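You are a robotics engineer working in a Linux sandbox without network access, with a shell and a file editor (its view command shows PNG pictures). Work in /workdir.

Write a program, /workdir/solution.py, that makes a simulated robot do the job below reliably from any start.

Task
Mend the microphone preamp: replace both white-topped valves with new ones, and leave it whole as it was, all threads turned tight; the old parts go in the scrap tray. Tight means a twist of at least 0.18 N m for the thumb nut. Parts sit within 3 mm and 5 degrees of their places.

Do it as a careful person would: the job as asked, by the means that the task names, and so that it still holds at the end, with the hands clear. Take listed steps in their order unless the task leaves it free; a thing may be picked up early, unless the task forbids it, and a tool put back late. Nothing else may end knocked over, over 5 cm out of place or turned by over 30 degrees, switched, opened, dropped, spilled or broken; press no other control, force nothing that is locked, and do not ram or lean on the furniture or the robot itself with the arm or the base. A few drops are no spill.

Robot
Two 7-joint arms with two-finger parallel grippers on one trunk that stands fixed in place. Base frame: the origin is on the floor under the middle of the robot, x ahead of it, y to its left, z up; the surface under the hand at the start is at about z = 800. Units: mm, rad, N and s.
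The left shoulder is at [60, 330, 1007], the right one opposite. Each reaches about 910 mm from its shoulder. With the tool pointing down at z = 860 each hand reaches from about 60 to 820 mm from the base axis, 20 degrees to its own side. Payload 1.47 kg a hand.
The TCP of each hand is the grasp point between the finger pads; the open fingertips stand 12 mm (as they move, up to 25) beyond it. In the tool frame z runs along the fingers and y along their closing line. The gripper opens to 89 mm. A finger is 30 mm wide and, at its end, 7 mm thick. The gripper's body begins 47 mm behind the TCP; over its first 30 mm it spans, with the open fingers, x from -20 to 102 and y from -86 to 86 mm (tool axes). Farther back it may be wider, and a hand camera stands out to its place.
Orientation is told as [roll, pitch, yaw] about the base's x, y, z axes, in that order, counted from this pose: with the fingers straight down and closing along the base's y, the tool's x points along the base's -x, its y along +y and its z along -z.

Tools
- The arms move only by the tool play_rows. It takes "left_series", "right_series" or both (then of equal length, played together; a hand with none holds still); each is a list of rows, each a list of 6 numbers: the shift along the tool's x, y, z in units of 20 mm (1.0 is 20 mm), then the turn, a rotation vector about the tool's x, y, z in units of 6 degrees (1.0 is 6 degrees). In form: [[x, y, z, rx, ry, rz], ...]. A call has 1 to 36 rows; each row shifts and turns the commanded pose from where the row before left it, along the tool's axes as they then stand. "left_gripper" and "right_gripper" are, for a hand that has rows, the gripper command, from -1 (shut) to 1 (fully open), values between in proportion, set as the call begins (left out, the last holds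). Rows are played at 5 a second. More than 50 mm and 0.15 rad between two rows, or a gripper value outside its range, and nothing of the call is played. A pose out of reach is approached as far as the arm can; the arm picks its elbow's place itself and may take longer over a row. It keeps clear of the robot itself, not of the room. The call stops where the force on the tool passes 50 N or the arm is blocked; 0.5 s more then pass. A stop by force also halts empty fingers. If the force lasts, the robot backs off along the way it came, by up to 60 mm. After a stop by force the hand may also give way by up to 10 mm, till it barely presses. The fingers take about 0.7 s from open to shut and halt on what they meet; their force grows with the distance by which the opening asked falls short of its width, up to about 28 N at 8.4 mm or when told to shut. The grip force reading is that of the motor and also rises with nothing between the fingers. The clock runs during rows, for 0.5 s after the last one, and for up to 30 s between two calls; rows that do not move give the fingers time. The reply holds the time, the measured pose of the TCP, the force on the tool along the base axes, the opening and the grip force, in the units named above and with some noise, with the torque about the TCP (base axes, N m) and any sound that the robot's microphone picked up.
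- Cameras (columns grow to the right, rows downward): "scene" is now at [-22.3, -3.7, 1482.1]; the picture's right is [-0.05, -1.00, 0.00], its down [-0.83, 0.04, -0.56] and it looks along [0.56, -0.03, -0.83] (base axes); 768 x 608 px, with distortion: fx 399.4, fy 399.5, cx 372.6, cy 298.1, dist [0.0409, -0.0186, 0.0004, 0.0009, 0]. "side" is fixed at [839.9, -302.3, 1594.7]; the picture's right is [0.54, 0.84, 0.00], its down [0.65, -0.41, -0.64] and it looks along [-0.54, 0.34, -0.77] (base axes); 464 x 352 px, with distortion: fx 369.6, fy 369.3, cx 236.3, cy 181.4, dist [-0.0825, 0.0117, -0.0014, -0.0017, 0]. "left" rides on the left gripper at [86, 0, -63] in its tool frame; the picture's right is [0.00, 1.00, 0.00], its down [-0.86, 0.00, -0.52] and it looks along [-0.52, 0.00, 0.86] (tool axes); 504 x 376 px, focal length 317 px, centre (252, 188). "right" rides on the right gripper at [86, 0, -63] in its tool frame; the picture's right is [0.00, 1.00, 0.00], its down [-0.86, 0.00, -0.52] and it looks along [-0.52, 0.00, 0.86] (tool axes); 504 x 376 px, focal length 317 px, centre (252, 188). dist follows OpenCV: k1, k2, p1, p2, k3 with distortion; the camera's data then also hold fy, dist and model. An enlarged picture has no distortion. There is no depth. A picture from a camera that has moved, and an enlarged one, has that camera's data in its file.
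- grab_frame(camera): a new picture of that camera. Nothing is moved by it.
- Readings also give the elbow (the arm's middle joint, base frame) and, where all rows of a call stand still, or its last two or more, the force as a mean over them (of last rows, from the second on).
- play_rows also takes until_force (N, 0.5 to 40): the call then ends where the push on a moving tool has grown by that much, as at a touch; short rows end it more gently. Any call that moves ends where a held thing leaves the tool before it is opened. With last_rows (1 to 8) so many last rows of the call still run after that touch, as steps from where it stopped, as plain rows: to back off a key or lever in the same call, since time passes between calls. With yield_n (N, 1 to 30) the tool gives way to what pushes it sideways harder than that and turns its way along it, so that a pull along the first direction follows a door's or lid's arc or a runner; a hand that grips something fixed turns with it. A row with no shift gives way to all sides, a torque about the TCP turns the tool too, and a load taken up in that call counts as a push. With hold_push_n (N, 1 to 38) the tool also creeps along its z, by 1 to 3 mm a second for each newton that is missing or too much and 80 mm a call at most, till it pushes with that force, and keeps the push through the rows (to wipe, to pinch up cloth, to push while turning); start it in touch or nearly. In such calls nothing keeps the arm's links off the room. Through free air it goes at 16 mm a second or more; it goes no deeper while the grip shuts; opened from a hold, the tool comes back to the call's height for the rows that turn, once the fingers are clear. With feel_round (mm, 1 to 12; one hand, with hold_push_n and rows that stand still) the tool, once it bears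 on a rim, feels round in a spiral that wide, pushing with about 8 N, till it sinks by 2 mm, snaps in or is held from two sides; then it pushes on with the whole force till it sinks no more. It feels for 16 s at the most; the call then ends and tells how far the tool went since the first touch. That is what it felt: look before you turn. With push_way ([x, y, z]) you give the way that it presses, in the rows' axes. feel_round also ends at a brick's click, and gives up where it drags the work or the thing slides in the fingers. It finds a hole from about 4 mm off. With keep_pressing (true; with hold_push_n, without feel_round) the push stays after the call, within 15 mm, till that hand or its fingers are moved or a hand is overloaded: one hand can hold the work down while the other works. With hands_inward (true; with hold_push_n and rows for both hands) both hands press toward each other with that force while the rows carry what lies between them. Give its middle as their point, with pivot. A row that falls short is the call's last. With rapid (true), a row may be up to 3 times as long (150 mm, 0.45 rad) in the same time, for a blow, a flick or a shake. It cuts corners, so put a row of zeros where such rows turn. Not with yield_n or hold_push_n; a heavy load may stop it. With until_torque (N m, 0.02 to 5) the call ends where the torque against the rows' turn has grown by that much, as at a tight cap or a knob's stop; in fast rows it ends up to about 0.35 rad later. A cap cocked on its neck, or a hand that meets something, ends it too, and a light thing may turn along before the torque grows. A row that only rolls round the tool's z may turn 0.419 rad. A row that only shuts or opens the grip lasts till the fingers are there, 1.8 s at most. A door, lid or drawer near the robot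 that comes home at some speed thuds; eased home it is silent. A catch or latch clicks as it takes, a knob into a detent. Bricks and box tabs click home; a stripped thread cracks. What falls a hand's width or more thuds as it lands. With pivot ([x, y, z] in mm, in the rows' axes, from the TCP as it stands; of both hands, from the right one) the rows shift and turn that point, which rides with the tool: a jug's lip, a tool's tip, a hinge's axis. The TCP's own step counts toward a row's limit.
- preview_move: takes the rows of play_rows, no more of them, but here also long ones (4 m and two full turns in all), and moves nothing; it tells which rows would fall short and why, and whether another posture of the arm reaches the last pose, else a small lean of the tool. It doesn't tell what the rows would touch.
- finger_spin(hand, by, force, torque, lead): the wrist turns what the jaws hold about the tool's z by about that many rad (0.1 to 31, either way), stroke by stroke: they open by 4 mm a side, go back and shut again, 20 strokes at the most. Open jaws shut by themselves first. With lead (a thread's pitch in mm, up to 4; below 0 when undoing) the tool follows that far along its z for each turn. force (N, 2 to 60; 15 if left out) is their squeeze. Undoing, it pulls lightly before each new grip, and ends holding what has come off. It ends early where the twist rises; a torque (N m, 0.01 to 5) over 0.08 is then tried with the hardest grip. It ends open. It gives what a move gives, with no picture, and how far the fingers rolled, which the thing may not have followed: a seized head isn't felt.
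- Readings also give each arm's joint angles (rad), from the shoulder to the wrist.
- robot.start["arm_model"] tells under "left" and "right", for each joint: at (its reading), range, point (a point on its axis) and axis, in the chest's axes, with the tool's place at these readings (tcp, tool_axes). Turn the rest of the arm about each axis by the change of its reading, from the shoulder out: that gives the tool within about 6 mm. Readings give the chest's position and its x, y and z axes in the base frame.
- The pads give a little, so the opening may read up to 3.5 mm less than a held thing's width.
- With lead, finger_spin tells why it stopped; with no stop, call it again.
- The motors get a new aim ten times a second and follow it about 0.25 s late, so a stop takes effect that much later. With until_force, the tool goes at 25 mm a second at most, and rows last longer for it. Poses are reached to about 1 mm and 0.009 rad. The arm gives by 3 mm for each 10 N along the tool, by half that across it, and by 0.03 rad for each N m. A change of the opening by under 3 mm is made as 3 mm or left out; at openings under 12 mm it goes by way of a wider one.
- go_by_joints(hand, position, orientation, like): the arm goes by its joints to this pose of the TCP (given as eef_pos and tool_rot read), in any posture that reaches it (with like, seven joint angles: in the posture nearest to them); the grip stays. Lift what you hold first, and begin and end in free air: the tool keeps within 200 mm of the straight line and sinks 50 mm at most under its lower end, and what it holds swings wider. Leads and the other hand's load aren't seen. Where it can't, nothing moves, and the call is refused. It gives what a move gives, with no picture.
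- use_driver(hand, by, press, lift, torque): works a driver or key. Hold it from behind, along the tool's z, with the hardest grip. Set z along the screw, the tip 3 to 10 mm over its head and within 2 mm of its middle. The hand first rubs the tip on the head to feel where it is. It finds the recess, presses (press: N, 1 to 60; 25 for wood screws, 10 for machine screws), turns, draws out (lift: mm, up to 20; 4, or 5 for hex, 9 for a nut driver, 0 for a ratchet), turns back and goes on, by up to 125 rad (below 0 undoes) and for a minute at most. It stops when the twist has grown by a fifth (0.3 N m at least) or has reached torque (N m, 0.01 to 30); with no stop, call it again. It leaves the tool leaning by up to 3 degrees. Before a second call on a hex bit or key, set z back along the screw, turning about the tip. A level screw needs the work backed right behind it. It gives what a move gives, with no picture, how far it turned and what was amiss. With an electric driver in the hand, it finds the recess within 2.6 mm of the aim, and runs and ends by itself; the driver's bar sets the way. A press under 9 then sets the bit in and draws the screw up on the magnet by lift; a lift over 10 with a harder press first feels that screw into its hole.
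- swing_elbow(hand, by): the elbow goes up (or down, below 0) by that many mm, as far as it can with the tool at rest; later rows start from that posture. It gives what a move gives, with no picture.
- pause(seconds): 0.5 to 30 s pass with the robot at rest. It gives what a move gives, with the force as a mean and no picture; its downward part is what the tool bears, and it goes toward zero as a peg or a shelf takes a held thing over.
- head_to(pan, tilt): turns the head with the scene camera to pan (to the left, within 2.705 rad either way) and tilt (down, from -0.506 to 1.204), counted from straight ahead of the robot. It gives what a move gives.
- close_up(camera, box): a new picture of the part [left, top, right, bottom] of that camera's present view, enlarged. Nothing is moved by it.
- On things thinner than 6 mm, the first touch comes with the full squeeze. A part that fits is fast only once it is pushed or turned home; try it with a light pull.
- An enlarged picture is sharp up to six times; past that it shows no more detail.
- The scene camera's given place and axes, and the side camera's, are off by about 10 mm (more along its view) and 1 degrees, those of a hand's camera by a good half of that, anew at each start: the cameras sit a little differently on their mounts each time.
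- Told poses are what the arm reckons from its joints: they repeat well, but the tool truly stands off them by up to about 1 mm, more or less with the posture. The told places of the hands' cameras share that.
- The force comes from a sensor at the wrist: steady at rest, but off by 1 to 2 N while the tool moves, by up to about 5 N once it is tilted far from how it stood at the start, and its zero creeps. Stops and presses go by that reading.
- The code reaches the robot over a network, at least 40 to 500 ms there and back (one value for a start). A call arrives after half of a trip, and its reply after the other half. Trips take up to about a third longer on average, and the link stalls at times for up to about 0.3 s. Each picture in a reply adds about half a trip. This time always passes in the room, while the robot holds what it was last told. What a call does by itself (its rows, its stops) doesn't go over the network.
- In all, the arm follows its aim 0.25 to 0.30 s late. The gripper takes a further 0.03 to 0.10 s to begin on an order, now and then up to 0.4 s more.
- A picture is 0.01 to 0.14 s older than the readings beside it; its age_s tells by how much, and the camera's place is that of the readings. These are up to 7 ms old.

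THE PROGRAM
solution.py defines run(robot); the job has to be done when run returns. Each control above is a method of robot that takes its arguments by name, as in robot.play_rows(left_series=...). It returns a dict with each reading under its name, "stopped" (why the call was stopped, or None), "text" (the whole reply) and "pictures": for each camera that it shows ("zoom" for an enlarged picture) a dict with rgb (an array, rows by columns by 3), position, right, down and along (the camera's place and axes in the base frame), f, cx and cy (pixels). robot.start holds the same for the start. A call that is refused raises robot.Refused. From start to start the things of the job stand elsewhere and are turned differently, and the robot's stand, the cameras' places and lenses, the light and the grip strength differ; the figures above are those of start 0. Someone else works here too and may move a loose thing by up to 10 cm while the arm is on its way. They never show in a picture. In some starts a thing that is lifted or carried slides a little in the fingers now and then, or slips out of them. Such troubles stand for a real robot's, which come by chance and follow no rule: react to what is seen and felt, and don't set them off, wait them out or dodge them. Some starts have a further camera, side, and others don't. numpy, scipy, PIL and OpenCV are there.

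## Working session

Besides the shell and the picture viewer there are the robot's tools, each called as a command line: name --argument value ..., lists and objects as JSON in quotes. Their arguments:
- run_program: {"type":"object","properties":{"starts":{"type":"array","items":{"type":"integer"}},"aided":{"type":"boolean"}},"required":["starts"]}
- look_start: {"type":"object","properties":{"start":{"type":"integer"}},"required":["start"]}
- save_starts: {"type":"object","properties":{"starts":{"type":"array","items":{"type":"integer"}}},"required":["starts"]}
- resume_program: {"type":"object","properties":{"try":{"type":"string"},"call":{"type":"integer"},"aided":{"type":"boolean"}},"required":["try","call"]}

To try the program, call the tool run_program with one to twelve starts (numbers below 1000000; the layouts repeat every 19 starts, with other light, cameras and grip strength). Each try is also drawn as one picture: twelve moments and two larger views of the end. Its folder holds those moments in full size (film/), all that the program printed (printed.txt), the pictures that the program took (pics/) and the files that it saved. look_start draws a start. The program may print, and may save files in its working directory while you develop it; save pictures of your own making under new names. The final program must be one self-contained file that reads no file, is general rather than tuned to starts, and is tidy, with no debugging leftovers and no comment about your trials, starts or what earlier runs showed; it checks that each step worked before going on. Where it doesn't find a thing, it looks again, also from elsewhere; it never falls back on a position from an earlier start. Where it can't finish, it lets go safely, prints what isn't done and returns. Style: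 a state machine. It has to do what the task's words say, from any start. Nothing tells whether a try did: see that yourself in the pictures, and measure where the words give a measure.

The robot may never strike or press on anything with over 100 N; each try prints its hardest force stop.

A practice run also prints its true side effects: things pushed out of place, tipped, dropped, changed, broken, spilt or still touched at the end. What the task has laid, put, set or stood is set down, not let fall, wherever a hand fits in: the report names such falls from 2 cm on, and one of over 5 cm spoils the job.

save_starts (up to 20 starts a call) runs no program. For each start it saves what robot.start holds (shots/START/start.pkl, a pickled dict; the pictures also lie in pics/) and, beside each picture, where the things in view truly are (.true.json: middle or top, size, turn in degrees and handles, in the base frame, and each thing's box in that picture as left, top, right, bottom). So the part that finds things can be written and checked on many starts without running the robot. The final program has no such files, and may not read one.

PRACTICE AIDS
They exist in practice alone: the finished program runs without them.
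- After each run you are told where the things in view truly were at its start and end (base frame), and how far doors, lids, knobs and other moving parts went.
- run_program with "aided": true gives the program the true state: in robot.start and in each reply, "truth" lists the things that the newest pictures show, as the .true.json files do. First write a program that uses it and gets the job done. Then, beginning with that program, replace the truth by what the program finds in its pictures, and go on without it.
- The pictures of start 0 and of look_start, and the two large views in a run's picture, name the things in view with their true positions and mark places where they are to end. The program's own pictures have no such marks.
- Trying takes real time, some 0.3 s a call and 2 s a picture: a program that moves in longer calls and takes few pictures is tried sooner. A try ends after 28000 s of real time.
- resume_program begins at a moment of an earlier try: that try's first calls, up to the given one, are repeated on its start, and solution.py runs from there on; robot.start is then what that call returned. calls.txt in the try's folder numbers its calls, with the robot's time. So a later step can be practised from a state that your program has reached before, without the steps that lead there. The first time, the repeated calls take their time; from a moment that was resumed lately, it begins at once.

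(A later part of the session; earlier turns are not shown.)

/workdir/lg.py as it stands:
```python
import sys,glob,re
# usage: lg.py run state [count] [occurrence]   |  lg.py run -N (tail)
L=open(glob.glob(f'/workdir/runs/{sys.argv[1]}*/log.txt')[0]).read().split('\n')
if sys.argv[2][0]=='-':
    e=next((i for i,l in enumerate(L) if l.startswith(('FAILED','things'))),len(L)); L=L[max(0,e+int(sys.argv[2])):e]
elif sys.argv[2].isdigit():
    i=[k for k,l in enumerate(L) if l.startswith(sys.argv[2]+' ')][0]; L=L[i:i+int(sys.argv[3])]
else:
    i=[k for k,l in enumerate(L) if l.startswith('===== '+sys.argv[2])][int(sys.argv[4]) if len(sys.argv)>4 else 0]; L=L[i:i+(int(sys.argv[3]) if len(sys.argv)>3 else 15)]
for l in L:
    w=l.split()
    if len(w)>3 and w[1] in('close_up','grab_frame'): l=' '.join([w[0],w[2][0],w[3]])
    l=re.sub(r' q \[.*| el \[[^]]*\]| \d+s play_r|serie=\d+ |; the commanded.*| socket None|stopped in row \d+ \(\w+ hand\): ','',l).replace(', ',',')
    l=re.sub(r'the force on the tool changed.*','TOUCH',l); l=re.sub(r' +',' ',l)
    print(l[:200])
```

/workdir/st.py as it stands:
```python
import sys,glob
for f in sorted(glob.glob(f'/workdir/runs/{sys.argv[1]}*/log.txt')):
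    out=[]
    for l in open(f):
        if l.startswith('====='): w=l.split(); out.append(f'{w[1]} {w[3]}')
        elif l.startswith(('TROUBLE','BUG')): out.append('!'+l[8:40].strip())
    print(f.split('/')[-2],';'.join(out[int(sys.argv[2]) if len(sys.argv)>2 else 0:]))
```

View /workdir/v/m.png

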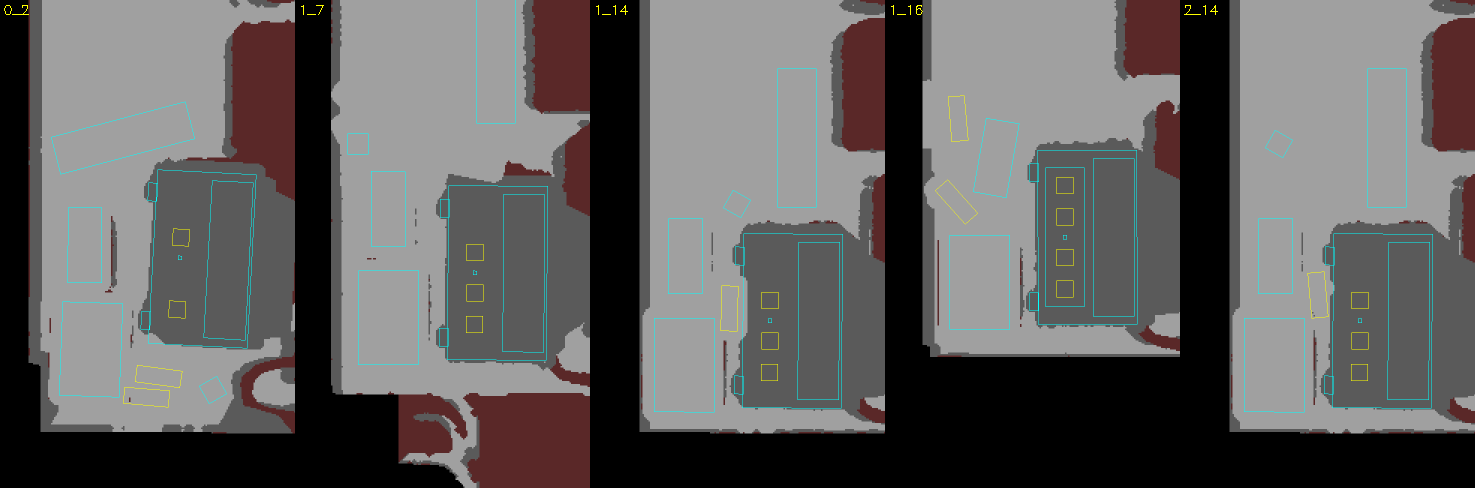

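run_program --starts '[80,81,83,88,90,91,92,93,94,95,96,97]' --aided true

```text
start 80: the program ran to its end; ended at 1062 s after 373 calls; force stops 0; side effects: none; picture: runs/028_start80/film.png
truly, at the start (base frame, mm): microphone preamp middle [409.0, -58.0, 869.0], turned 179.0 degrees; valve guard middle [409.0, -34.0, 889.0], turned 179.0 degrees; silver-topped valve middle [595.0, 47.0, 811.0], turned -132.0 degrees; silver-topped valve middle [555.0, -57.0, 811.0], turned -146.0 degrees; silver-topped valve middle [340.0, -32.0, 884.0], turned 179.0 degrees; thumb nut middle [409.0, -34.0, 934.0], turned 179.0 degrees; white-topped valve middle [382.0, -33.0, 884.0], turned 179.0 degrees; scrap tray top [355.0, 70.0, 803.0], turned 180.0 degrees; soldering iron middle [352.0, -302.0, 841.0], turned -90.0 degrees; circuit board middle [510.0, -220.0, 850.0], turned 180.0 degrees; soldering iron cord middle [297.0, -270.0, 809.0]; soldering iron rest middle [350.0, -300.0, 825.0], turned -90.0 degrees; circuit board holder middle [510.0, -220.0, 823.0], turned 180.0 degrees; scrap tray middle [355.0, 70.0, 815.0], turned 180.0 degrees; solder wire reel middle [540.0, -318.0, 831.0], turned -90.0 degrees; valve holder middle [529.0, 102.0, 808.0], turned 171.0 degrees
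truly, at the end (base frame, mm): microphone preamp middle [409.0, -58.0, 869.0], turned 179.0 degrees; valve guard middle [410.0, -34.0, 889.0], turned 179.0 degrees; silver-topped valve middle [478.0, -35.0, 884.0], turned 179.0 degrees; silver-topped valve middle [382.0, -33.0, 884.0], turned 177.0 degrees; silver-topped valve middle [340.0, -32.0, 884.0], turned 179.0 degrees; thumb nut middle [409.0, -34.0, 934.0], turned -32.0 degrees; white-topped valve middle [327.0, 67.0, 814.0], turned -45.0 degrees; white-topped valve middle [380.0, 71.0, 814.0], turned -179.0 degrees; scrap tray top [355.0, 70.0, 803.0], turned 180.0 degrees; soldering iron middle [352.0, -302.0, 841.0], turned -90.0 degrees; soldering iron cord middle [297.0, -270.0, 809.0]; soldering iron rest middle [350.0, -300.0, 825.0], turned -90.0 degrees; tip temperature knob middle [352.0, -451.0, 846.0], turned to 0.0 degrees (shut 0.0, open 270.0); soldering station power switch middle [420.0, -449.0, 841.0], turned to -0.0 degrees (shut 0.0, open 48.0); soldering station middle [380.0, -530.0, 857.0], turned 180.0 degrees; circuit board middle [510.0, -220.0, 850.0], turned 180.0 degrees
truly, parts that move: tip temperature knob turns from 0 (shut) to 270 (open) degrees: 0 at the start, 0 to 0 on the way, 0 at the end; lead tester test button slides from 0 (shut) to 3 (open) mm: -0 at the start, -0 to -0 on the way, -0 at the end; soldering station power switch turns from 0 (shut) to 48 (open) degrees: -0 at the start, -0 to -0 on the way, -0 at the end
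The preamp is mended.

start 81: the program ran to its end; ended at 1123 s after 409 calls; force stops 0; side effects: none; picture: runs/028_start81/film.png
truly, at the start (base frame, mm): microphone preamp middle [373.0, 36.0, 869.0], turned 178.0 degrees; valve guard middle [374.0, 61.0, 889.0], turned 178.0 degrees; silver-topped valve middle [432.0, 214.0, 811.0], turned -36.0 degrees; silver-topped valve middle [401.0, 60.0, 884.0], turned 178.0 degrees; silver-topped valve middle [542.0, 150.0, 811.0], turned -111.0 degrees; silver-topped valve middle [305.0, 64.0, 884.0], turned 178.0 degrees; thumb nut middle [374.0, 61.0, 934.0], turned 178.0 degrees; white-topped valve middle [443.0, 58.0, 884.0], turned 178.0 degrees; white-topped valve middle [347.0, 62.0, 884.0], turned 178.0 degrees; scrap tray top [305.0, 170.0, 803.0], turned 180.0 degrees; scrap tray middle [305.0, 170.0, 815.0], turned 180.0 degrees; valve holder middle [446.0, 164.0, 808.0], turned 170.0 degrees; circuit board middle [460.0, -120.0, 850.0], turned 180.0 degrees; soldering iron middle [302.0, -202.0, 841.0], turned -90.0 degrees; circuit board holder middle [460.0, -120.0, 823.0], turned 180.0 degrees; solder wire reel middle [490.0, -218.0, 831.0], turned -90.0 degrees
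truly, at the end (base frame, mm): microphone preamp middle [373.0, 36.0, 869.0], turned 178.0 degrees; valve guard middle [373.0, 61.0, 889.0], turned 178.0 degrees; silver-topped valve middle [347.0, 62.0, 884.0], turned 173.0 degrees; silver-topped valve middle [401.0, 60.0, 884.0], turned 178.0 degrees; silver-topped valve middle [443.0, 58.0, 884.0], turned 179.0 degrees; silver-topped valve middle [305.0, 64.0, 884.0], turned 178.0 degrees; thumb nut middle [374.0, 61.0, 934.0], turned -10.0 degrees; white-topped valve middle [277.0, 165.0, 814.0], turned -57.0 degrees; white-topped valve middle [322.0, 165.0, 813.0], turned -59.0 degrees; scrap tray top [307.0, 169.0, 803.0], turned -180.0 degrees; soldering iron middle [302.0, -202.0, 841.0], turned -90.0 degrees; soldering iron cord middle [247.0, -170.0, 809.0]; soldering iron rest middle [300.0, -200.0, 825.0], turned -90.0 degrees; tip temperature knob middle [302.0, -351.0, 846.0], turned to 0.0 degrees (shut 0.0, open 270.0); soldering station power switch middle [370.0, -349.0, 841.0], turned to -0.0 degrees (shut 0.0, open 48.0); soldering station middle [330.0, -430.0, 857.0], turned 180.0 degrees
truly, parts that move: lead tester test button slides from 0 (shut) to 3 (open) mm: -0 at the start, -0 to -0 on the way, -0 at the end; tip temperature knob turns from 0 (shut) to 270 (open) degrees: 0 at the start, 0 to 0 on the way, 0 at the end; soldering station power switch turns from 0 (shut) to 48 (open) degrees: -0 at the start, -0 to -0 on the way, -0 at the end
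fetch_guard: the guard or something beside it stood in the fingers' way
The preamp is mended.

start 83: the program ran to its end; ended at 1050 s after 374 calls; force stops 0; side effects: none; picture: runs/028_start83/film.png
truly, at the start (base frame, mm): microphone preamp middle [515.0, -119.0, 869.0], turned -180.0 degrees; valve guard middle [515.0, -94.0, 889.0], turned -180.0 degrees; silver-topped valve middle [665.0, -92.0, 811.0], turned -100.0 degrees; silver-topped valve middle [542.0, -94.0, 884.0], turned -180.0 degrees; silver-topped valve middle [689.0, 60.0, 811.0], turned 28.0 degrees; silver-topped valve middle [446.0, -94.0, 884.0], turned -180.0 degrees; thumb nut middle [515.0, -94.0, 934.0], turned -180.0 degrees; white-topped valve middle [488.0, -94.0, 884.0], turned -180.0 degrees; scrap tray top [455.0, 20.0, 803.0], turned 180.0 degrees; scrap tray middle [455.0, 20.0, 815.0], turned 180.0 degrees; soldering iron middle [452.0, -352.0, 841.0], turned -90.0 degrees; soldering iron cord middle [397.0, -320.0, 809.0]; valve holder middle [600.0, 20.0, 808.0], turned -180.0 degrees; soldering iron rest middle [450.0, -350.0, 825.0], turned -90.0 degrees
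truly, at the end (base frame, mm): microphone preamp middle [515.0, -119.0, 869.0], turned 180.0 degrees; valve guard middle [516.0, -95.0, 889.0], turned -180.0 degrees; silver-topped valve middle [584.0, -94.0, 884.0], turned 176.0 degrees; silver-topped valve middle [488.0, -94.0, 884.0], turned -178.0 degrees; silver-topped valve middle [446.0, -94.0, 884.0], turned 180.0 degrees; thumb nut middle [515.0, -94.0, 934.0], turned 148.0 degrees; white-topped valve middle [482.0, 13.0, 814.0], turned 16.0 degrees; white-topped valve middle [428.0, 14.0, 814.0], turned -14.0 degrees; scrap tray top [455.0, 20.0, 803.0], turned -180.0 degrees; soldering iron cord middle [397.0, -320.0, 809.0]; soldering iron middle [452.0, -352.0, 841.0], turned -90.0 degrees; soldering iron rest middle [450.0, -350.0, 825.0], turned -90.0 degrees; tip temperature knob middle [452.0, -501.0, 846.0], turned to 0.0 degrees (shut 0.0, open 270.0); soldering station power switch middle [520.0, -499.0, 841.0], turned to -0.0 degrees (shut 0.0, open 48.0); soldering station middle [480.0, -580.0, 857.0], turned -180.0 degrees
truly, parts that move: lead tester test button slides from 0 (shut) to 3 (open) mm: -0 at the start, -0 to -0 on the way, -0 at the end; tip temperature knob turns from 0 (shut) to 270 (open) degrees: 0 at the start, 0 to 0 on the way, 0 at the end; soldering station power switch turns from 0 (shut) to 48 (open) degrees: -0 at the start, -0 to -0 on the way, -0 at the end
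The preamp is mended.

start 88: the program ran to its end; ended at 965 s after 359 calls; force stops 0; side effects: none; picture: runs/028_start88/film.png
truly, at the start (base frame, mm): microphone preamp middle [415.0, -19.0, 869.0], turned 180.0 degrees; valve guard middle [415.0, 6.0, 889.0], turned 180.0 degrees; silver-topped valve middle [592.0, 26.0, 811.0], turned -91.0 degrees; silver-topped valve middle [590.0, 93.0, 811.0], turned 32.0 degrees; thumb nut middle [415.0, 6.0, 934.0], turned 180.0 degrees; scrap tray top [355.0, 120.0, 803.0], turned 180.0 degrees; scrap tray middle [355.0, 120.0, 815.0], turned 180.0 degrees; soldering iron middle [352.0, -252.0, 841.0], turned -90.0 degrees; valve holder middle [500.0, 120.0, 808.0], turned 180.0 degrees; circuit board middle [510.0, -170.0, 850.0], turned 180.0 degrees; soldering iron rest middle [350.0, -250.0, 825.0], turned -90.0 degrees; soldering iron cord middle [297.0, -220.0, 809.0]; circuit board holder middle [510.0, -170.0, 823.0], turned 180.0 degrees; solder wire reel middle [540.0, -268.0, 831.0], turned -90.0 degrees; tip temperature knob middle [352.0, -401.0, 846.0], turned to 0.0 degrees (shut 0.0, open 270.0); soldering station power switch middle [420.0, -399.0, 841.0], turned to -0.0 degrees (shut 0.0, open 48.0)
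truly, at the end (base frame, mm): microphone preamp middle [415.0, -18.0, 869.0], turned 180.0 degrees; valve guard middle [415.0, 7.0, 889.0], turned -180.0 degrees; silver-topped valve middle [388.0, 6.0, 884.0], turned 178.0 degrees; silver-topped valve middle [484.0, 6.0, 884.0], turned 176.0 degrees; silver-topped valve middle [346.0, 6.0, 884.0], turned 180.0 degrees; thumb nut middle [415.0, 6.0, 934.0], turned -57.0 degrees; white-topped valve middle [332.0, 118.0, 814.0], turned 135.0 degrees; white-topped valve middle [375.0, 113.0, 814.0], turned -30.0 degrees; scrap tray top [355.0, 120.0, 803.0], turned -180.0 degrees; soldering iron middle [352.0, -252.0, 841.0], turned -90.0 degrees; soldering iron cord middle [297.0, -220.0, 809.0]; soldering iron rest middle [350.0, -250.0, 825.0], turned -90.0 degrees; tip temperature knob middle [352.0, -401.0, 846.0], turned to 0.0 degrees (shut 0.0, open 270.0); soldering station power switch middle [420.0, -399.0, 841.0], turned to -0.0 degrees (shut 0.0, open 48.0); soldering station middle [380.0, -480.0, 857.0], turned 180.0 degrees; circuit board middle [510.0, -170.0, 850.0], turned 180.0 degrees
truly, parts that move: tip temperature knob turns from 0 (shut) to 270 (open) degrees: 0 at the start, 0 to 0 on the way, 0 at the end; soldering station power switch turns from 0 (shut) to 48 (open) degrees: -0 at the start, -0 to -0 on the way, -0 at the end; lead tester test button slides from 0 (shut) to 3 (open) mm: -0 at the start, -0 to -0 on the way, -0 at the end
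The preamp is mended.

start 90: the program ran to its end; ended at 1195 s after 432 calls; force stops 0; side effects: none; picture: runs/028_start90/film.png
truly, at the start (base frame, mm): microphone preamp middle [453.0, -2.0, 869.0], turned 180.0 degrees; valve guard middle [453.0, 22.0, 889.0], turned 180.0 degrees; silver-topped valve middle [620.0, 105.0, 811.0], turned 83.0 degrees; silver-topped valve middle [480.0, 22.0, 884.0], turned 180.0 degrees; silver-topped valve middle [484.0, 99.0, 811.0], turned 131.0 degrees; silver-topped valve middle [384.0, 23.0, 884.0], turned 180.0 degrees; thumb nut middle [453.0, 22.0, 934.0], turned 180.0 degrees; white-topped valve middle [522.0, 22.0, 884.0], turned 180.0 degrees; white-topped valve middle [426.0, 23.0, 884.0], turned 180.0 degrees; scrap tray top [394.0, 137.0, 803.0], turned 180.0 degrees; soldering iron middle [402.0, -252.0, 841.0], turned -90.0 degrees; soldering iron cord middle [347.0, -220.0, 809.0]; circuit board middle [560.0, -170.0, 850.0], turned -180.0 degrees; soldering iron rest middle [400.0, -250.0, 825.0], turned -90.0 degrees; circuit board holder middle [560.0, -170.0, 823.0], turned -180.0 degrees; scrap tray middle [394.0, 137.0, 815.0], turned 180.0 degrees
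truly, at the end (base frame, mm): microphone preamp middle [453.0, -2.0, 869.0], turned 180.0 degrees; valve guard middle [453.0, 22.0, 889.0], turned 180.0 degrees; silver-topped valve middle [426.0, 23.0, 884.0], turned -180.0 degrees; silver-topped valve middle [480.0, 22.0, 884.0], turned 180.0 degrees; silver-topped valve middle [522.0, 22.0, 884.0], turned 164.0 degrees; silver-topped valve middle [384.0, 23.0, 884.0], turned 180.0 degrees; thumb nut middle [453.0, 22.0, 934.0], turned -56.0 degrees; white-topped valve middle [415.0, 129.0, 814.0], turned -30.0 degrees; white-topped valve middle [369.0, 135.0, 814.0], turned -30.0 degrees; scrap tray top [394.0, 137.0, 803.0], turned 180.0 degrees; soldering iron middle [402.0, -252.0, 841.0], turned -90.0 degrees; soldering iron cord middle [347.0, -220.0, 809.0]; soldering iron rest middle [400.0, -250.0, 825.0], turned -90.0 degrees; tip temperature knob middle [402.0, -401.0, 846.0], turned to 0.0 degrees (shut 0.0, open 270.0); soldering station power switch middle [470.0, -399.0, 841.0], turned to -0.0 degrees (shut 0.0, open 48.0); soldering station middle [430.0, -480.0, 857.0], turned -180.0 degrees
truly, parts that move: lead tester test button slides from 0 (shut) to 3 (open) mm: -0 at the start, -0 to -0 on the way, -0 at the end; tip temperature knob turns from 0 (shut) to 270 (open) degrees: 0 at the start, 0 to 0 on the way, 0 at the end; soldering station power switch turns from 0 (shut) to 48 (open) degrees: -0 at the start, -0 to -0 on the way, -0 at the end
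The preamp is mended.

start 91: the program ran to its end; ended at 1792 s after 770 calls; force stops 0; side effects: preamp guard on the floor; picture: runs/028_start91/film.png
truly, at the start (base frame, mm): microphone preamp middle [409.0, -62.0, 869.0], turned 178.0 degrees; valve guard middle [410.0, -37.0, 889.0], turned 178.0 degrees; silver-topped valve middle [571.0, -72.0, 811.0], turned 37.0 degrees; silver-topped valve middle [437.0, -38.0, 884.0], turned 178.0 degrees; silver-topped valve middle [580.0, 75.0, 811.0], turned -5.0 degrees; silver-topped valve middle [341.0, -35.0, 884.0], turned 178.0 degrees; thumb nut middle [410.0, -37.0, 934.0], turned 178.0 degrees; white-topped valve middle [383.0, -36.0, 884.0], turned 178.0 degrees; scrap tray top [355.0, 70.0, 803.0], turned 180.0 degrees; soldering iron middle [352.0, -302.0, 841.0], turned -90.0 degrees; circuit board middle [510.0, -220.0, 850.0], turned 180.0 degrees; soldering iron cord middle [297.0, -270.0, 809.0]; soldering iron rest middle [350.0, -300.0, 825.0], turned -90.0 degrees; circuit board holder middle [510.0, -220.0, 823.0], turned 180.0 degrees; tip temperature knob middle [352.0, -451.0, 846.0], turned to 0.0 degrees (shut 0.0, open 270.0); solder wire reel middle [540.0, -318.0, 831.0], turned -90.0 degrees
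truly, at the end (base frame, mm): microphone preamp middle [409.0, -61.0, 869.0], turned 178.0 degrees; valve guard middle [935.0, 686.0, 25.0], turned -173.0 degrees; silver-topped valve middle [383.0, -36.0, 884.0], turned -176.0 degrees; silver-topped valve middle [437.0, -38.0, 884.0], turned 178.0 degrees; silver-topped valve middle [480.0, -39.0, 884.0], turned 133.0 degrees; silver-topped valve middle [341.0, -35.0, 884.0], turned 178.0 degrees; thumb nut middle [584.0, 0.0, 807.0], turned 1.0 degrees; white-topped valve middle [329.0, 68.0, 814.0], turned 135.0 degrees; white-topped valve middle [378.0, 67.0, 814.0], turned -1.0 degrees; scrap tray top [355.0, 70.0, 803.0], turned -180.0 degrees; soldering iron middle [352.0, -302.0, 841.0], turned -90.0 degrees; soldering iron cord middle [297.0, -270.0, 809.0]; soldering iron rest middle [350.0, -300.0, 825.0], turned -90.0 degrees; tip temperature knob middle [352.0, -451.0, 846.0], turned to 0.0 degrees (shut 0.0, open 270.0); soldering station power switch middle [420.0, -449.0, 841.0], turned to -0.0 degrees (shut 0.0, open 48.0); soldering station middle [380.0, -530.0, 857.0], turned 180.0 degrees
truly, parts that move: tip temperature knob turns from 0 (shut) to 270 (open) degrees: 0 at the start, 0 to 0 on the way, 0 at the end; lead tester test button slides from 0 (shut) to 3 (open) mm: -0 at the start, -0 to -0 on the way, -0 at the end; soldering station power switch turns from 0 (shut) to 48 (open) degrees: -0 at the start, -0 to -0 on the way, -0 at the end
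fit_guard: the guard slipped from the fingers
roll_guard: the guard is out of the hands' reach
roll_guard: the guard is out of the hands' reach
roll_guard: the guard is out of the hands' reach
roll_guard: the guard is out of the hands' reach
roll_guard: the guard is out of the hands' reach
roll_guard: the guard is out of the hands' reach
roll_guard: the guard is out of the hands' reach
roll_guard: the guard is out of the hands' reach
roll_guard: the guard is out of the hands' reach
roll_guard: the guard is out of the hands' reach
roll_guard: the guard is out of the hands' reach
Not done: the guard is not back on; the thumb nut is not back on and tight.

start 92: the program ran to its end; ended at 1327 s after 403 calls; force stops 0; side effects: none; picture: runs/028_start92/film.png
truly, at the start (base frame, mm): microphone preamp middle [565.0, -119.0, 869.0], turned 180.0 degrees; valve guard middle [565.0, -94.0, 889.0], turned 180.0 degrees; silver-topped valve middle [727.0, 88.0, 811.0], turned -22.0 degrees; silver-topped valve middle [592.0, -94.0, 884.0], turned 180.0 degrees; silver-topped valve middle [633.0, 49.0, 810.0], turned 57.0 degrees; silver-topped valve middle [496.0, -94.0, 884.0], turned 180.0 degrees; thumb nut middle [565.0, -94.0, 934.0], turned 180.0 degrees; white-topped valve middle [634.0, -94.0, 884.0], turned 180.0 degrees; white-topped valve middle [538.0, -94.0, 884.0], turned 180.0 degrees; scrap tray top [505.0, 20.0, 803.0], turned 180.0 degrees; soldering iron middle [502.0, -352.0, 841.0], turned -90.0 degrees; soldering iron cord middle [447.0, -320.0, 809.0]; soldering iron rest middle [500.0, -350.0, 825.0], turned -90.0 degrees; scrap tray middle [505.0, 20.0, 815.0], turned 180.0 degrees; circuit board middle [660.0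, -270.0, 850.0], turned 180.0 degrees
truly, at the end (base frame, mm): microphone preamp middle [565.0, -118.0, 869.0], turned -180.0 degrees; valve guard middle [565.0, -94.0, 889.0], turned 180.0 degrees; silver-topped valve middle [538.0, -94.0, 884.0], turned -179.0 degrees; silver-topped valve middle [592.0, -94.0, 884.0], turned -180.0 degrees; silver-topped valve middle [634.0, -94.0, 884.0], turned -164.0 degrees; silver-topped valve middle [496.0, -94.0, 884.0], turned -180.0 degrees; thumb nut middle [565.0, -94.0, 934.0], turned -97.0 degrees; white-topped valve middle [529.0, 15.0, 814.0], turned 15.0 degrees; white-topped valve middle [480.0, 16.0, 814.0], turned 166.0 degrees; scrap tray top [505.0, 20.0, 803.0], turned 180.0 degrees; soldering iron cord middle [447.0, -320.0, 809.0]; soldering iron middle [502.0, -352.0, 841.0], turned -90.0 degrees; soldering iron rest middle [500.0, -350.0, 825.0], turned -90.0 degrees; tip temperature knob middle [502.0, -501.0, 846.0], turned to 0.0 degrees (shut 0.0, open 270.0)
truly, parts that move: tip temperature knob turns from 0 (shut) to 270 (open) degrees: 0 at the start, 0 to 0 on the way, 0 at the end; soldering station power switch turns from 0 (shut) to 48 (open) degrees: -0 at the start, -0 to -0 on the way, -0 at the end; lead tester test button slides from 0 (shut) to 3 (open) mm: -0 at the start, -0 to -0 on the way, -0 at the end
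The preamp is mended.

start 93: the program ran to its end; ended at 985 s after 350 calls; force stops 0; side effects: none; picture: runs/028_start93/film.png
truly, at the start (base frame, mm): microphone preamp middle [400.0, -12.0, 869.0], turned 178.0 degrees; valve guard middle [401.0, 12.0, 889.0], turned 178.0 degrees; silver-topped valve middle [615.0, 143.0, 811.0], turned 127.0 degrees; silver-topped valve middle [428.0, 11.0, 884.0], turned 178.0 degrees; silver-topped valve middle [561.0, 24.0, 811.0], turned 72.0 degrees; silver-topped valve middle [332.0, 14.0, 884.0], turned 178.0 degrees; thumb nut middle [401.0, 12.0, 934.0], turned 178.0 degrees; white-topped valve middle [470.0, 10.0, 884.0], turned 178.0 degrees; white-topped valve middle [374.0, 13.0, 884.0], turned 178.0 degrees; scrap tray top [355.0, 120.0, 803.0], turned 180.0 degrees; soldering iron middle [352.0, -252.0, 841.0], turned -90.0 degrees; scrap tray middle [355.0, 120.0, 815.0], turned 180.0 degrees; circuit board middle [510.0, -170.0, 850.0], turned 180.0 degrees; soldering iron rest middle [350.0, -250.0, 825.0], turned -90.0 degrees; soldering iron cord middle [297.0, -220.0, 809.0]; circuit board holder middle [510.0, -170.0, 823.0], turned 180.0 degrees
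truly, at the end (base frame, mm): microphone preamp middle [400.0, -12.0, 869.0], turned 178.0 degrees; valve guard middle [400.0, 12.0, 889.0], turned 178.0 degrees; silver-topped valve middle [374.0, 13.0, 884.0], turned 168.0 degrees; silver-topped valve middle [470.0, 10.0, 884.0], turned -180.0 degrees; silver-topped valve middle [332.0, 14.0, 884.0], turned 178.0 degrees; thumb nut middle [401.0, 12.0, 934.0], turned -119.0 degrees; white-topped valve middle [323.0, 112.0, 814.0], turned 135.0 degrees; white-topped valve middle [374.0, 112.0, 814.0], turned 150.0 degrees; scrap tray top [355.0, 120.0, 803.0], turned 180.0 degrees; soldering iron middle [352.0, -252.0, 841.0], turned -90.0 degrees; soldering iron cord middle [297.0, -220.0, 809.0]; soldering iron rest middle [350.0, -250.0, 825.0], turned -90.0 degrees; tip temperature knob middle [352.0, -401.0, 846.0], turned to 0.0 degrees (shut 0.0, open 270.0); soldering station power switch middle [420.0, -399.0, 841.0], turned to -0.0 degrees (shut 0.0, open 48.0); soldering station middle [380.0, -480.0, 857.0], turned 180.0 degrees; circuit board middle [510.0, -170.0, 850.0], turned 180.0 degrees
truly, parts that move: lead tester test button slides from 0 (shut) to 3 (open) mm: -0 at the start, -0 to -0 on the way, -0 at the end; tip temperature knob turns from 0 (shut) to 270 (open) degrees: 0 at the start, 0 to 0 on the way, 0 at the end; soldering station power switch turns from 0 (shut) to 48 (open) degrees: -0 at the start, -0 to -0 on the way, -0 at the end
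The preamp is mended.

start 94: the program ran to its end; ended at 1191 s after 441 calls; force stops 0; side effects: none; picture: runs/028_start94/film.png
truly, at the start (base frame, mm): microphone preamp middle [526.0, -126.0, 869.0], turned -176.0 degrees; valve guard middle [525.0, -102.0, 889.0], turned -176.0 degrees; silver-topped valve middle [553.0, 58.0, 811.0], turned 2.0 degrees; silver-topped valve middle [551.0, -100.0, 884.0], turned -176.0 degrees; silver-topped valve middle [654.0, -4.0, 810.0], turned -25.0 degrees; silver-topped valve middle [456.0, -107.0, 884.0], turned -176.0 degrees; thumb nut middle [525.0, -102.0, 934.0], turned -176.0 degrees; white-topped valve middle [593.0, -96.0, 884.0], turned -176.0 degrees; white-topped valve middle [498.0, -104.0, 884.0], turned -176.0 degrees; scrap tray top [405.0, 20.0, 803.0], turned 180.0 degrees; soldering iron middle [402.0, -352.0, 841.0], turned -90.0 degrees; soldering iron cord middle [347.0, -320.0, 809.0]; scrap tray middle [405.0, 20.0, 815.0], turned 180.0 degrees; soldering iron rest middle [400.0, -350.0, 825.0], turned -90.0 degrees; circuit board middle [560.0, -270.0, 850.0], turned 180.0 degrees; circuit board holder middle [560.0, -270.0, 823.0], turned 180.0 degrees
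truly, at the end (base frame, mm): microphone preamp middle [526.0, -126.0, 869.0], turned -176.0 degrees; valve guard middle [525.0, -101.0, 889.0], turned -176.0 degrees; silver-topped valve middle [498.0, -103.0, 884.0], turned -160.0 degrees; silver-topped valve middle [593.0, -96.0, 884.0], turned -152.0 degrees; thumb nut middle [525.0, -101.0, 934.0], turned -160.0 degrees; white-topped valve middle [430.0, 18.0, 814.0], turned -165.0 degrees; white-topped valve middle [379.0, 16.0, 814.0], turned 150.0 degrees; scrap tray top [405.0, 20.0, 803.0], turned -180.0 degrees; soldering iron middle [402.0, -352.0, 841.0], turned -90.0 degrees; soldering iron cord middle [347.0, -320.0, 809.0]; soldering iron rest middle [400.0, -350.0, 825.0], turned -90.0 degrees; tip temperature knob middle [402.0, -501.0, 846.0], turned to 0.0 degrees (shut 0.0, open 270.0); soldering station power switch middle [470.0, -499.0, 841.0], turned to -0.0 degrees (shut 0.0, open 48.0); soldering station middle [430.0, -580.0, 857.0], turned 180.0 degrees; circuit board middle [560.0, -270.0, 850.0], turned 180.0 degrees; circuit board holder middle [560.0, -270.0, 823.0], turned 180.0 degrees
truly, parts that move: lead tester test button slides from 0 (shut) to 3 (open) mm: -0 at the start, -0 to -0 on the way, -0 at the end; tip temperature knob turns from 0 (shut) to 270 (open) degrees: 0 at the start, 0 to 0 on the way, 0 at the end; soldering station power switch turns from 0 (shut) to 48 (open) degrees: -0 at the start, -0 to -0 on the way, -0 at the end
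screw_on: the nut slipped from the fingers
The preamp is mended.

start 95: the program ran to its end; ended at 1254 s after 364 calls; force stops 0; side effects: none; picture: runs/028_start95/film.png
truly, at the start (base frame, mm): microphone preamp middle [387.0, -68.0, 869.0], turned -180.0 degrees; valve guard middle [387.0, -44.0, 889.0], turned -180.0 degrees; silver-topped valve middle [485.0, 115.0, 811.0], turned 18.0 degrees; silver-topped valve middle [414.0, -44.0, 884.0], turned -180.0 degrees; silver-topped valve middle [657.0, 7.0, 811.0], turned -14.0 degrees; silver-topped valve middle [318.0, -44.0, 884.0], turned -180.0 degrees; thumb nut middle [387.0, -44.0, 934.0], turned -180.0 degrees; white-topped valve middle [456.0, -44.0, 884.0], turned -180.0 degrees; white-topped valve middle [360.0, -44.0, 884.0], turned -180.0 degrees; scrap tray top [355.0, 70.0, 803.0], turned 180.0 degrees; soldering iron middle [352.0, -302.0, 841.0], turned -90.0 degrees; circuit board middle [510.0, -220.0, 850.0], turned 180.0 degrees; soldering iron cord middle [297.0, -270.0, 809.0]; circuit board holder middle [510.0, -220.0, 823.0], turned 180.0 degrees; soldering iron rest middle [350.0, -300.0, 825.0], turned -90.0 degrees; scrap tray middle [355.0, 70.0, 815.0], turned 180.0 degrees
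truly, at the end (base frame, mm): microphone preamp middle [387.0, -68.0, 869.0], turned -180.0 degrees; valve guard middle [387.0, -44.0, 889.0], turned -180.0 degrees; silver-topped valve middle [359.0, -44.0, 884.0], turned -180.0 degrees; silver-topped valve middle [413.0, -43.0, 884.0], turned -180.0 degrees; silver-topped valve middle [455.0, -43.0, 884.0], turned -180.0 degrees; silver-topped valve middle [317.0, -44.0, 884.0], turned -180.0 degrees; thumb nut middle [386.0, -44.0, 934.0], turned -141.0 degrees; white-topped valve middle [328.0, 69.0, 814.0], turned -45.0 degrees; white-topped valve middle [369.0, 63.0, 814.0], turned -30.0 degrees; scrap tray top [355.0, 70.0, 803.0], turned 180.0 degrees; soldering iron middle [352.0, -302.0, 841.0], turned -90.0 degrees; soldering iron cord middle [297.0, -270.0, 809.0]; soldering iron rest middle [350.0, -300.0, 825.0], turned -90.0 degrees; tip temperature knob middle [352.0, -451.0, 846.0], turned to 0.0 degrees (shut 0.0, open 270.0); soldering station power switch middle [420.0, -449.0, 841.0], turned to -0.0 degrees (shut 0.0, open 48.0); soldering station middle [380.0, -530.0, 857.0], turned 180.0 degrees
truly, parts that move: tip temperature knob turns from 0 (shut) to 270 (open) degrees: 0 at the start, 0 to 0 on the way, 0 at the end; soldering station power switch turns from 0 (shut) to 48 (open) degrees: -0 at the start, -0 to -0 on the way, -0 at the end; lead tester test button slides from 0 (shut) to 3 (open) mm: -0 at the start, -0 to -0 on the way, -0 at the end
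The preamp is mended.

start 96: the program ran to its end; ended at 1198 s after 411 calls; force stops 0; side effects: none; picture: runs/028_start96/film.png
truly, at the start (base frame, mm): microphone preamp middle [515.0, -119.0, 869.0], turned 180.0 degrees; valve guard middle [515.0, -94.0, 889.0], turned 180.0 degrees; silver-topped valve middle [670.0, -5.0, 811.0], turned -92.0 degrees; silver-topped valve middle [542.0, -94.0, 884.0], turned 180.0 degrees; silver-topped valve middle [567.0, -21.0, 811.0], turned -19.0 degrees; silver-topped valve middle [446.0, -94.0, 884.0], turned 180.0 degrees; thumb nut middle [515.0, -94.0, 934.0], turned 180.0 degrees; white-topped valve middle [584.0, -94.0, 884.0], turned 180.0 degrees; white-topped valve middle [488.0, -94.0, 884.0], turned 180.0 degrees; scrap tray top [455.0, 20.0, 803.0], turned 180.0 degrees; soldering iron middle [452.0, -352.0, 841.0], turned -90.0 degrees; soldering iron cord middle [397.0, -320.0, 809.0]; soldering iron rest middle [450.0, -350.0, 825.0], turned -90.0 degrees; scrap tray middle [455.0, 20.0, 815.0], turned 180.0 degrees; circuit board middle [610.0, -270.0, 850.0], turned 180.0 degrees; circuit board holder middle [610.0, -270.0, 823.0], turned 180.0 degrees
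truly, at the end (base frame, mm): microphone preamp middle [515.0, -118.0, 869.0], turned -180.0 degrees; valve guard middle [515.0, -95.0, 889.0], turned 180.0 degrees; silver-topped valve middle [488.0, -94.0, 884.0], turned -133.0 degrees; silver-topped valve middle [542.0, -94.0, 884.0], turned -180.0 degrees; silver-topped valve middle [584.0, -94.0, 884.0], turned 180.0 degrees; silver-topped valve middle [446.0, -94.0, 884.0], turned -180.0 degrees; thumb nut middle [515.0, -94.0, 934.0], turned 48.0 degrees; white-topped valve middle [487.0, 15.0, 813.0], turned -165.0 degrees; white-topped valve middle [431.0, 16.0, 814.0], turned 165.0 degrees; scrap tray top [455.0, 20.0, 803.0], turned -180.0 degrees; soldering iron cord middle [397.0, -320.0, 809.0]; soldering iron middle [452.0, -352.0, 841.0], turned -90.0 degrees; soldering iron rest middle [450.0, -350.0, 825.0], turned -90.0 degrees; tip temperature knob middle [452.0, -501.0, 846.0], turned to 0.0 degrees (shut 0.0, open 270.0); soldering station power switch middle [520.0, -499.0, 841.0], turned to -0.0 degrees (shut 0.0, open 48.0); soldering station middle [480.0, -580.0, 857.0], turned 180.0 degrees
truly, parts that move: lead tester test button slides from 0 (shut) to 3 (open) mm: -0 at the start, -0 to -0 on the way, -0 at the end; tip temperature knob turns from 0 (shut) to 270 (open) degrees: 0 at the start, 0 to 0 on the way, 0 at the end; soldering station power switch turns from 0 (shut) to 48 (open) degrees: -0 at the start, -0 to -0 on the way, -0 at the end
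The preamp is mended.

start 97: the program ran to its end; ended at 1280 s after 405 calls; force stops 0; side effects: none; picture: runs/028_start97/film.png
truly, at the start (base frame, mm): microphone preamp middle [536.0, -29.0, 869.0], turned 177.0 degrees; valve guard middle [538.0, -4.0, 889.0], turned 177.0 degrees; silver-topped valve middle [393.0, 47.0, 811.0], turned 135.0 degrees; silver-topped valve middle [332.0, 44.0, 811.0], turned -172.0 degrees; thumb nut middle [538.0, -4.0, 934.0], turned 177.0 degrees; white-topped valve middle [511.0, -3.0, 884.0], turned 177.0 degrees; scrap tray top [415.0, 114.0, 803.0], turned -2.0 degrees; scrap tray middle [415.0, 114.0, 815.0], turned -2.0 degrees; soldering iron middle [402.0, -252.0, 841.0], turned -90.0 degrees; valve holder middle [550.0, 120.0, 808.0], turned 180.0 degrees; soldering iron cord middle [347.0, -220.0, 809.0]; circuit board middle [560.0, -170.0, 850.0], turned 180.0 degrees; soldering iron rest middle [400.0, -250.0, 825.0], turned -90.0 degrees; circuit board holder middle [560.0, -170.0, 823.0], turned 180.0 degrees; tip temperature knob middle [402.0, -401.0, 846.0], turned to 0.0 degrees (shut 0.0, open 270.0); solder wire reel middle [590.0, -268.0, 831.0], turned -90.0 degrees
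truly, at the end (base frame, mm): microphone preamp middle [536.0, -28.0, 869.0], turned 177.0 degrees; valve guard middle [537.0, -3.0, 889.0], turned 178.0 degrees; silver-topped valve middle [606.0, -7.0, 884.0], turned 161.0 degrees; silver-topped valve middle [511.0, -3.0, 884.0], turned 167.0 degrees; thumb nut middle [500.0, 62.0, 807.0], turned -163.0 degrees; white-topped valve middle [441.0, 116.0, 814.0], turned -32.0 degrees; white-topped valve middle [389.0, 121.0, 814.0], turned -166.0 degrees; scrap tray top [415.0, 114.0, 803.0], turned -2.0 degrees; soldering iron middle [402.0, -252.0, 841.0], turned -90.0 degrees; soldering iron cord middle [347.0, -220.0, 809.0]; tip temperature knob middle [402.0, -401.0, 846.0], turned to 0.0 degrees (shut 0.0, open 270.0); soldering iron rest middle [400.0, -250.0, 825.0], turned -90.0 degrees; soldering station power switch middle [470.0, -399.0, 841.0], turned to -0.0 degrees (shut 0.0, open 48.0); soldering station middle [430.0, -480.0, 857.0], turned 180.0 degrees; circuit board middle [560.0, -170.0, 850.0], turned 180.0 degrees; scrap tray middle [415.0, 114.0, 815.0], turned -2.0 degrees
truly, parts that move: tip temperature knob turns from 0 (shut) to 270 (open) degrees: 0 at the start, 0 to 0 on the way, 0 at the end; lead tester test button slides from 0 (shut) to 3 (open) mm: -0 at the start, -0 to -0 on the way, -0 at the end; soldering station power switch turns from 0 (shut) to 48 (open) degrees: -0 at the start, -0 to -0 on the way, -0 at the end
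screw_on: the nut did not run down its thread and turn tight
fetch_nut: the nut is not where it was
fetch_nut: no hand gets at the nut
fetch_nut: no hand gets at the nut
fetch_nut: no hand gets at the nut
fetch_nut: no hand gets at the nut
fetch_nut: no hand gets at the nut
fetch_nut: no hand gets at the nut
fetch_nut: no hand gets at the nut
fetch_nut: no hand gets at the nut
fetch_nut: no hand gets at the nut
fetch_nut: no hand gets at the nut
Not done: the thumb nut is not back on and tight.
```

```bash
cd /workdir && python st.py 028_start91 | cut -c1-700; python lg.py 028_start91 fetch_guard 26 2 | cut -c1-170; echo; python lg.py 028_start97 screw_on 24 | cut -c1-200; echo; python lg.py 028_start94 screw_on 8 | cut -c1-200; grep -B7 "^TROUBLE" runs/028_start81/log.txt | sed -E 's/el \[.*\]  //' | cut -c1-200
```

```text
028_start91 locate 0;calibrate 1;survey 52;fetch_nut 73;stow_nut 89;fetch_guard 96;stow_guard 105;inspect 113;pull 116;scrap 124;check_tray 138;pull 144;scrap 151;check_tray 164;fetch_valve 169;hand_over 180;insert 196;fetch_valve 219;lay_aside 234;fetch_valve 243;hand_over 255;insert 271;inspect 295;fetch_guard 302;fit_guard 312;!the guard slipped from the finge;recover 313;inspect 315;survey 318;fetch_guard 348;check_guard 348;roll_guard 354;!the guard is out of the hands' r;recover 354;inspect 356;survey 359;fetch_guard 389;check_guard 389;roll_guard 395;!the guard is out of the hands' r;recover 395;inspect 397;survey 400;fetch_guard 430;check_guard 430;roll_guard 436;!the guard is out of
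===== fetch_guard call 348 ssss
===== check_guard call 348 ssss
349 l gripp=1.0 [564.1,-92.8,1034.4] w 88.4 F [0.1,0.3,0.3] 
350 l gripp=1.0 [358.7,-127.3,1014.9] w 88.4 F [0.2,0.2,0.6] 
351 l gripp=1.0 [276.9,-139.8,1006.8] w 88.4 F [0.3,0.2,0.4] 
352 l #47
353 l #48
354 l #49
===== roll_guard call 354 ssss
TROUBLE the guard is out of the hands' reach
===== recover call 354 ssss
355 l gripp=1.0 [277.0,-139.8,1006.8] w 88.4 F [0.1,0.3,0.7] 
356 l [266.1,-116.4,1048.8] w 88.4 F [0.1,0.3,0.4] 
===== inspect call 356 ssss
357 l gripp=1.0 [352.8,-33.4,1045.2] w 88.4 F [-0.2,0.3,0.6] 
358 l gripp=1.0 [382.6,-5.9,1044.9] w 88.4 F [0.1,0.3,0.6] 
359 l #50
===== survey call 359 ssss
360 l gripp=1.0 [301.5,8.1,1048.2] w 88.4 F [0.1,-0.1,0.6] 
361 l gripp=1.0 [260.7,15.1,1050.8] w 88.4 F [-0.1,0.2,0.3] 
362 l #51
363 l gripp=1.0 [348.4,15.1,1049.7] w 88.4 F [0.1,0.1,0.5] 
364 l gripp=1.0 [391.3,14.9,1050.7] w 88.4 F [0.2,0.2,0.7] 
365 l #52
366 l gripp=1.0 [477.8,14.5,1049.6] w 88.4 F [0.0,0.1,0.6] 
367 l gripp=1.0 [520.5,14.2,1049.0] w 88.4 F [0.2,0.1,0.3] 

===== screw_on call 351 ssss
352 l [354.1,-39.3,948.2] w 26.7 F [1.0,-0.4,-0.7] 
353 l [487.5,-13.7,978.1] w 26.7 F [0.8,-0.6,-0.4] 
354 l [540.4,-3.2,990.0] w 26.7 F [1.0,-0.3,-0.9] 
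355 l [538.2,-7.1,977.3] w 26.7 F [1.1,-0.5,-0.6] 
356 l [536.8,-6.2,977.1] w 26.7 F [1.0,-0.6,-0.7] 
357 l force=2.5 [536.9,-6.0,966.8] w 26.7 F [1.2,-0.4,0.3] TOUCH
358 l force=2.5 [536.8,-6.0,966.8] w 26.7 F [1.1,-0.4,0.5] TOUCH
359 l [536.6,-5.6,969.4] w 26.7 F [1.0,-0.4,-0.9] 
360 l [539.7,-3.7,969.5] w 26.7 F [1.0,-0.5,-0.8] 
361 l [539.7,-2.5,969.2] w 26.7 F [1.1,-0.4,-0.9] 
362 l force=2.5 [539.0,-2.7,964.7] w 26.7 F [-0.5,-1.0,-1.3] TOUCH
363 l force=2.5 [539.2,-3.1,964.5] w 26.7 F [0.2,-0.8,-0.9] TOUCH
364 l gripp=-0.01 [539.7,-2.6,964.8] w 43.6 F [1.2,-0.4,-0.4] 
365 l [540.9,-2.6,962.5] w 43.6 F [1.1,-0.6,-0.5] 
366 l [539.8,-2.5,961.4] w 43.6 F [1.2,-0.4,-0.4] 
367 884s finger l by=31 lead=1.0 force=20 torqu=0.27 [538.8,-3.3,958.8] w 5.6 F [1.3,-1.4,-0.4] 3.142 heard: thud the grip shut on nothing
368 950s finger l by=31 lead=1.0 force=20 torqu=0.27 [538.4,-2.9,958.3] w 12.9 F [0.9,-0.3,-0.6] 14.835 
369 1018s finger l by=31 lead=1.0 force=20 torqu=0.27 [537.8,-3.1,958.6] w 12.9 F [1.0,0.0,-0.6] 19.722 
370 1083s finger l by=31 lead=1.0 force=20 torqu=0.27 [538.4,-2.7,958.3] w 12.9 F [1.3,-0.4,-0.9] 13.753 
371 1152s finger l by=31 lead=1.0 force=20 torqu=0.27 [538.4,-2.6,958.4] w 12.9 F [1.5,-0.6,-0.5] 20.769 
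372 1219s finger l by=31 lead=1.0 force=20 torqu=0.27 [537.6,-1.9,957.4] w 12.9 F [1.5,-0.6,-0.6] 18.85 
373 l gripp=-0.01 [537.6,-1.9,957.4] w 43.9 F [1.5,-0.7,-0.6] 
374 l [536.4,-2.1,997.3] w 43.9 F [1.2,-0.8,-0.7] 

===== screw_on call 376 ssss
377 l [368.3,-94.3,957.9] w 0.0 F [0.0,-1.0,0.2] the held thing left the tool
TROUBLE the nut slipped from the fingers
===== recover call 377 ssss
378 l gripp=-0.24 [368.2,-94.6,958.1] w 34.0 F [-0.1,-0.6,0.3] 
379 l [368.4,-94.3,1007.9] w 34.0 F [-0.1,-1.0,0.1] 
===== inspect call 379 ssss
380 l gripp=1.0 [407.3,-87.4,1020.0] w 88.4 F [0.0,-0.9,0.3] 
318 close_up left #34 microppre[373,36,869]y178.0t0 valvegua[665,64,837]y-165.0t0 silverval[347,62,884]y173.0t1 silverval[401,60,884]y178.0t0 silverval[443,58,884]y179.0t1 silverval[305,64,884]y178.0t
319 803s play_r l serie=7 gripp=0.48 [664.6, 62.5, 907.0] w 66.0 F [0.2, 0.4, 0.0]   q [0.08, 0.8, 0.56, 1.15, -0.41, 1.29, 0.87]
320 804s play_r l serie=2 [664.6, 62.5, 907.0] w 66.0 F [0.0, 0.3, 0.0]   q [0.08, 0.8, 0.56, 1.15, -0.41, 1.29, 0.87]
321 805s play_r l serie=2 [663.6, 62.0, 905.0] w 66.0 F [0.0, 0.3, 0.1]   q [0.08, 0.8, 0.56, 1.16, -0.41, 1.28, 0.87]
322 807s play_r l serie=9 force=4.0 [663.3, 62.3, 894.6] w 66.0 F [-0.2, 0.8, 1.3]  stopped in row 5 (left hand): the force on the tool changed by as much as was asked; the commanded pose now lies on 
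323 810s play_r l serie=35 force=4.0 [663.5, 62.3, 894.4] w 66.0 F [0.1, 0.5, 1.7]  stopped in row 8 (left hand): the force on the tool changed by as much as was asked; the commanded pose now lies on 
324 811s play_r l serie=2 [664.5, 62.7, 905.0] w 66.0 F [0.2, 0.6, -0.1]   q [0.09, 0.81, 0.55, 1.14, -0.4, 1.3, 0.86]
TROUBLE the guard or something beside it stood in the fingers' way
```

```bash
cd /workdir && python lg.py 028_start91 302 16 | cut -c1-190; echo; python lg.py 028_start97 fetch_nut 12 2 | cut -c1-330;  grep "^3[2-4][0-9] \(close_up\|grab\)" runs/028_start97/log.txt | grep -o "^[0-9]* \|valvegua[^ ]*\|thumbnut[^ ]*\|microppre[^ ]*" | tr '\n' ' '; echo; grep "^3[1-3][0-9] \(close_up\|grab\)" runs/028_start81/log.txt | grep -o "^[0-9]* \|valvegua[^ ]*" | tr '\n' ' '; python lg.py 028_start81 stow_guard 10 | cut -c1-150 | tail -7
```

```text
302 l #33
===== fetch_guard call 302 ssss
303 l gripp=0.57 [557.4,46.6,1009.6] w 70.0 F [0.1,0.8,-0.5] 
304 l gripp=0.57 [696.8,88.9,981.4] w 70.0 F [0.0,0.0,0.3] 
305 l #34
306 l #35
307 l gripp=0.48 [710.3,89.5,904.0] w 66.0 F [0.3,0.2,0.4] 
308 l [710.4,89.5,904.2] w 66.0 F [0.1,0.1,0.4] 
309 l [711.6,88.6,904.9] w 66.0 F [0.0,0.0,0.3] 
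310 l force=4.0 [718.6,88.7,873.8] w 66.0 F [0.1,0.3,0.5] 
311 l gripp=-1.0 [718.5,88.5,874.0] w 50.8 F [-0.5,0.1,0.8] 
312 l force=10.0 [718.6,88.7,904.1] w 50.8 F [-0.2,0.1,-1.2] 
===== fit_guard call 312 ssss
313 l [667.7,68.6,1015.6] w 0.0 F [0.2,0.2,0.1] heard: thud,thud the held thing left the tool
TROUBLE the guard slipped from the fingers
===== recover call 313 ssss

===== fetch_nut call 376 ssss
377 l gripp=0.57 [536.7,-1.9,1040.9] w 70.0 F [1.2,-0.9,-0.5] 
378 l gripp=0.57 [538.5,-2.1,1031.4] w 70.0 F [1.4,-0.8,-0.3] 
379 l gripp=0.57 [539.8,-2.9,1022.7] w 70.0 F [1.8,-0.6,-0.7] 
380 l gripp=0.57 [540.2,-3.6,1016.9] w 70.0 F [1.5,-0.5,-0.4] 
381 l #39
TROUBLE the nut is not where it was
===== recover call 381 ssss
382 l gripp=0.71 [540.2,-3.5,1016.9] w 75.9 F [1.5,-0.6,-0.5] 
383 l [540.5,-3.2,1067.2] w 75.9 F [1.4,-0.5,-0.8] 
===== inspect call 383 ssss
384 l gripp=1.0 [515.0,15.0,1051.5] w 88.8 F [1.4,-1.1,-0.5] 
342  microppre[536,-29,869]y177.0t0 valvegua[538,-4,889]y178.0t0 thumbnut[352,-40,807]y-67.0t0 345  microppre[536,-29,869]y177.0t0 valvegua[538,-4,889]y178.0t0 thumbnut[352,-40,807]y-67.0t0 
313  valvegua[665,64,837]y-165.0t0 317  valvegua[665,64,837]y-165.0t0 318  valvegua[665,64,837]y-165.0t0 330  valvegua[727,44,837]y-166.0t0 333  valvegua[727,44,837]y-166.0t0 336  valvegua[727,44,837]y-166.0t0 339  valvegua[727,44,837]y-166.0t0 110 l [664.1,63.4,897.1] w 51.2 F [-0.2,0.2,-1.7] 
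111 l [664.1,63.4,897.2] w 51.2 F [-0.1,0.2,-1.7] 
112 l force=2.5 [663.6,63.3,874.1] w 51.2 F [-0.2,0.5,-1.2] TOUCH
113 l force=2.5 [663.7,63.5,874.2] w 51.2 F [0.2,0.3,-1.1] TOUCH
114 l gripp=0.48 [663.7,63.5,874.2] w 65.6 F [0.3,0.4,0.2] 
115 l [663.9,63.2,913.7] w 65.6 F [-0.2,0.3,-0.1] 
===== inspect call 115 uuuu
```

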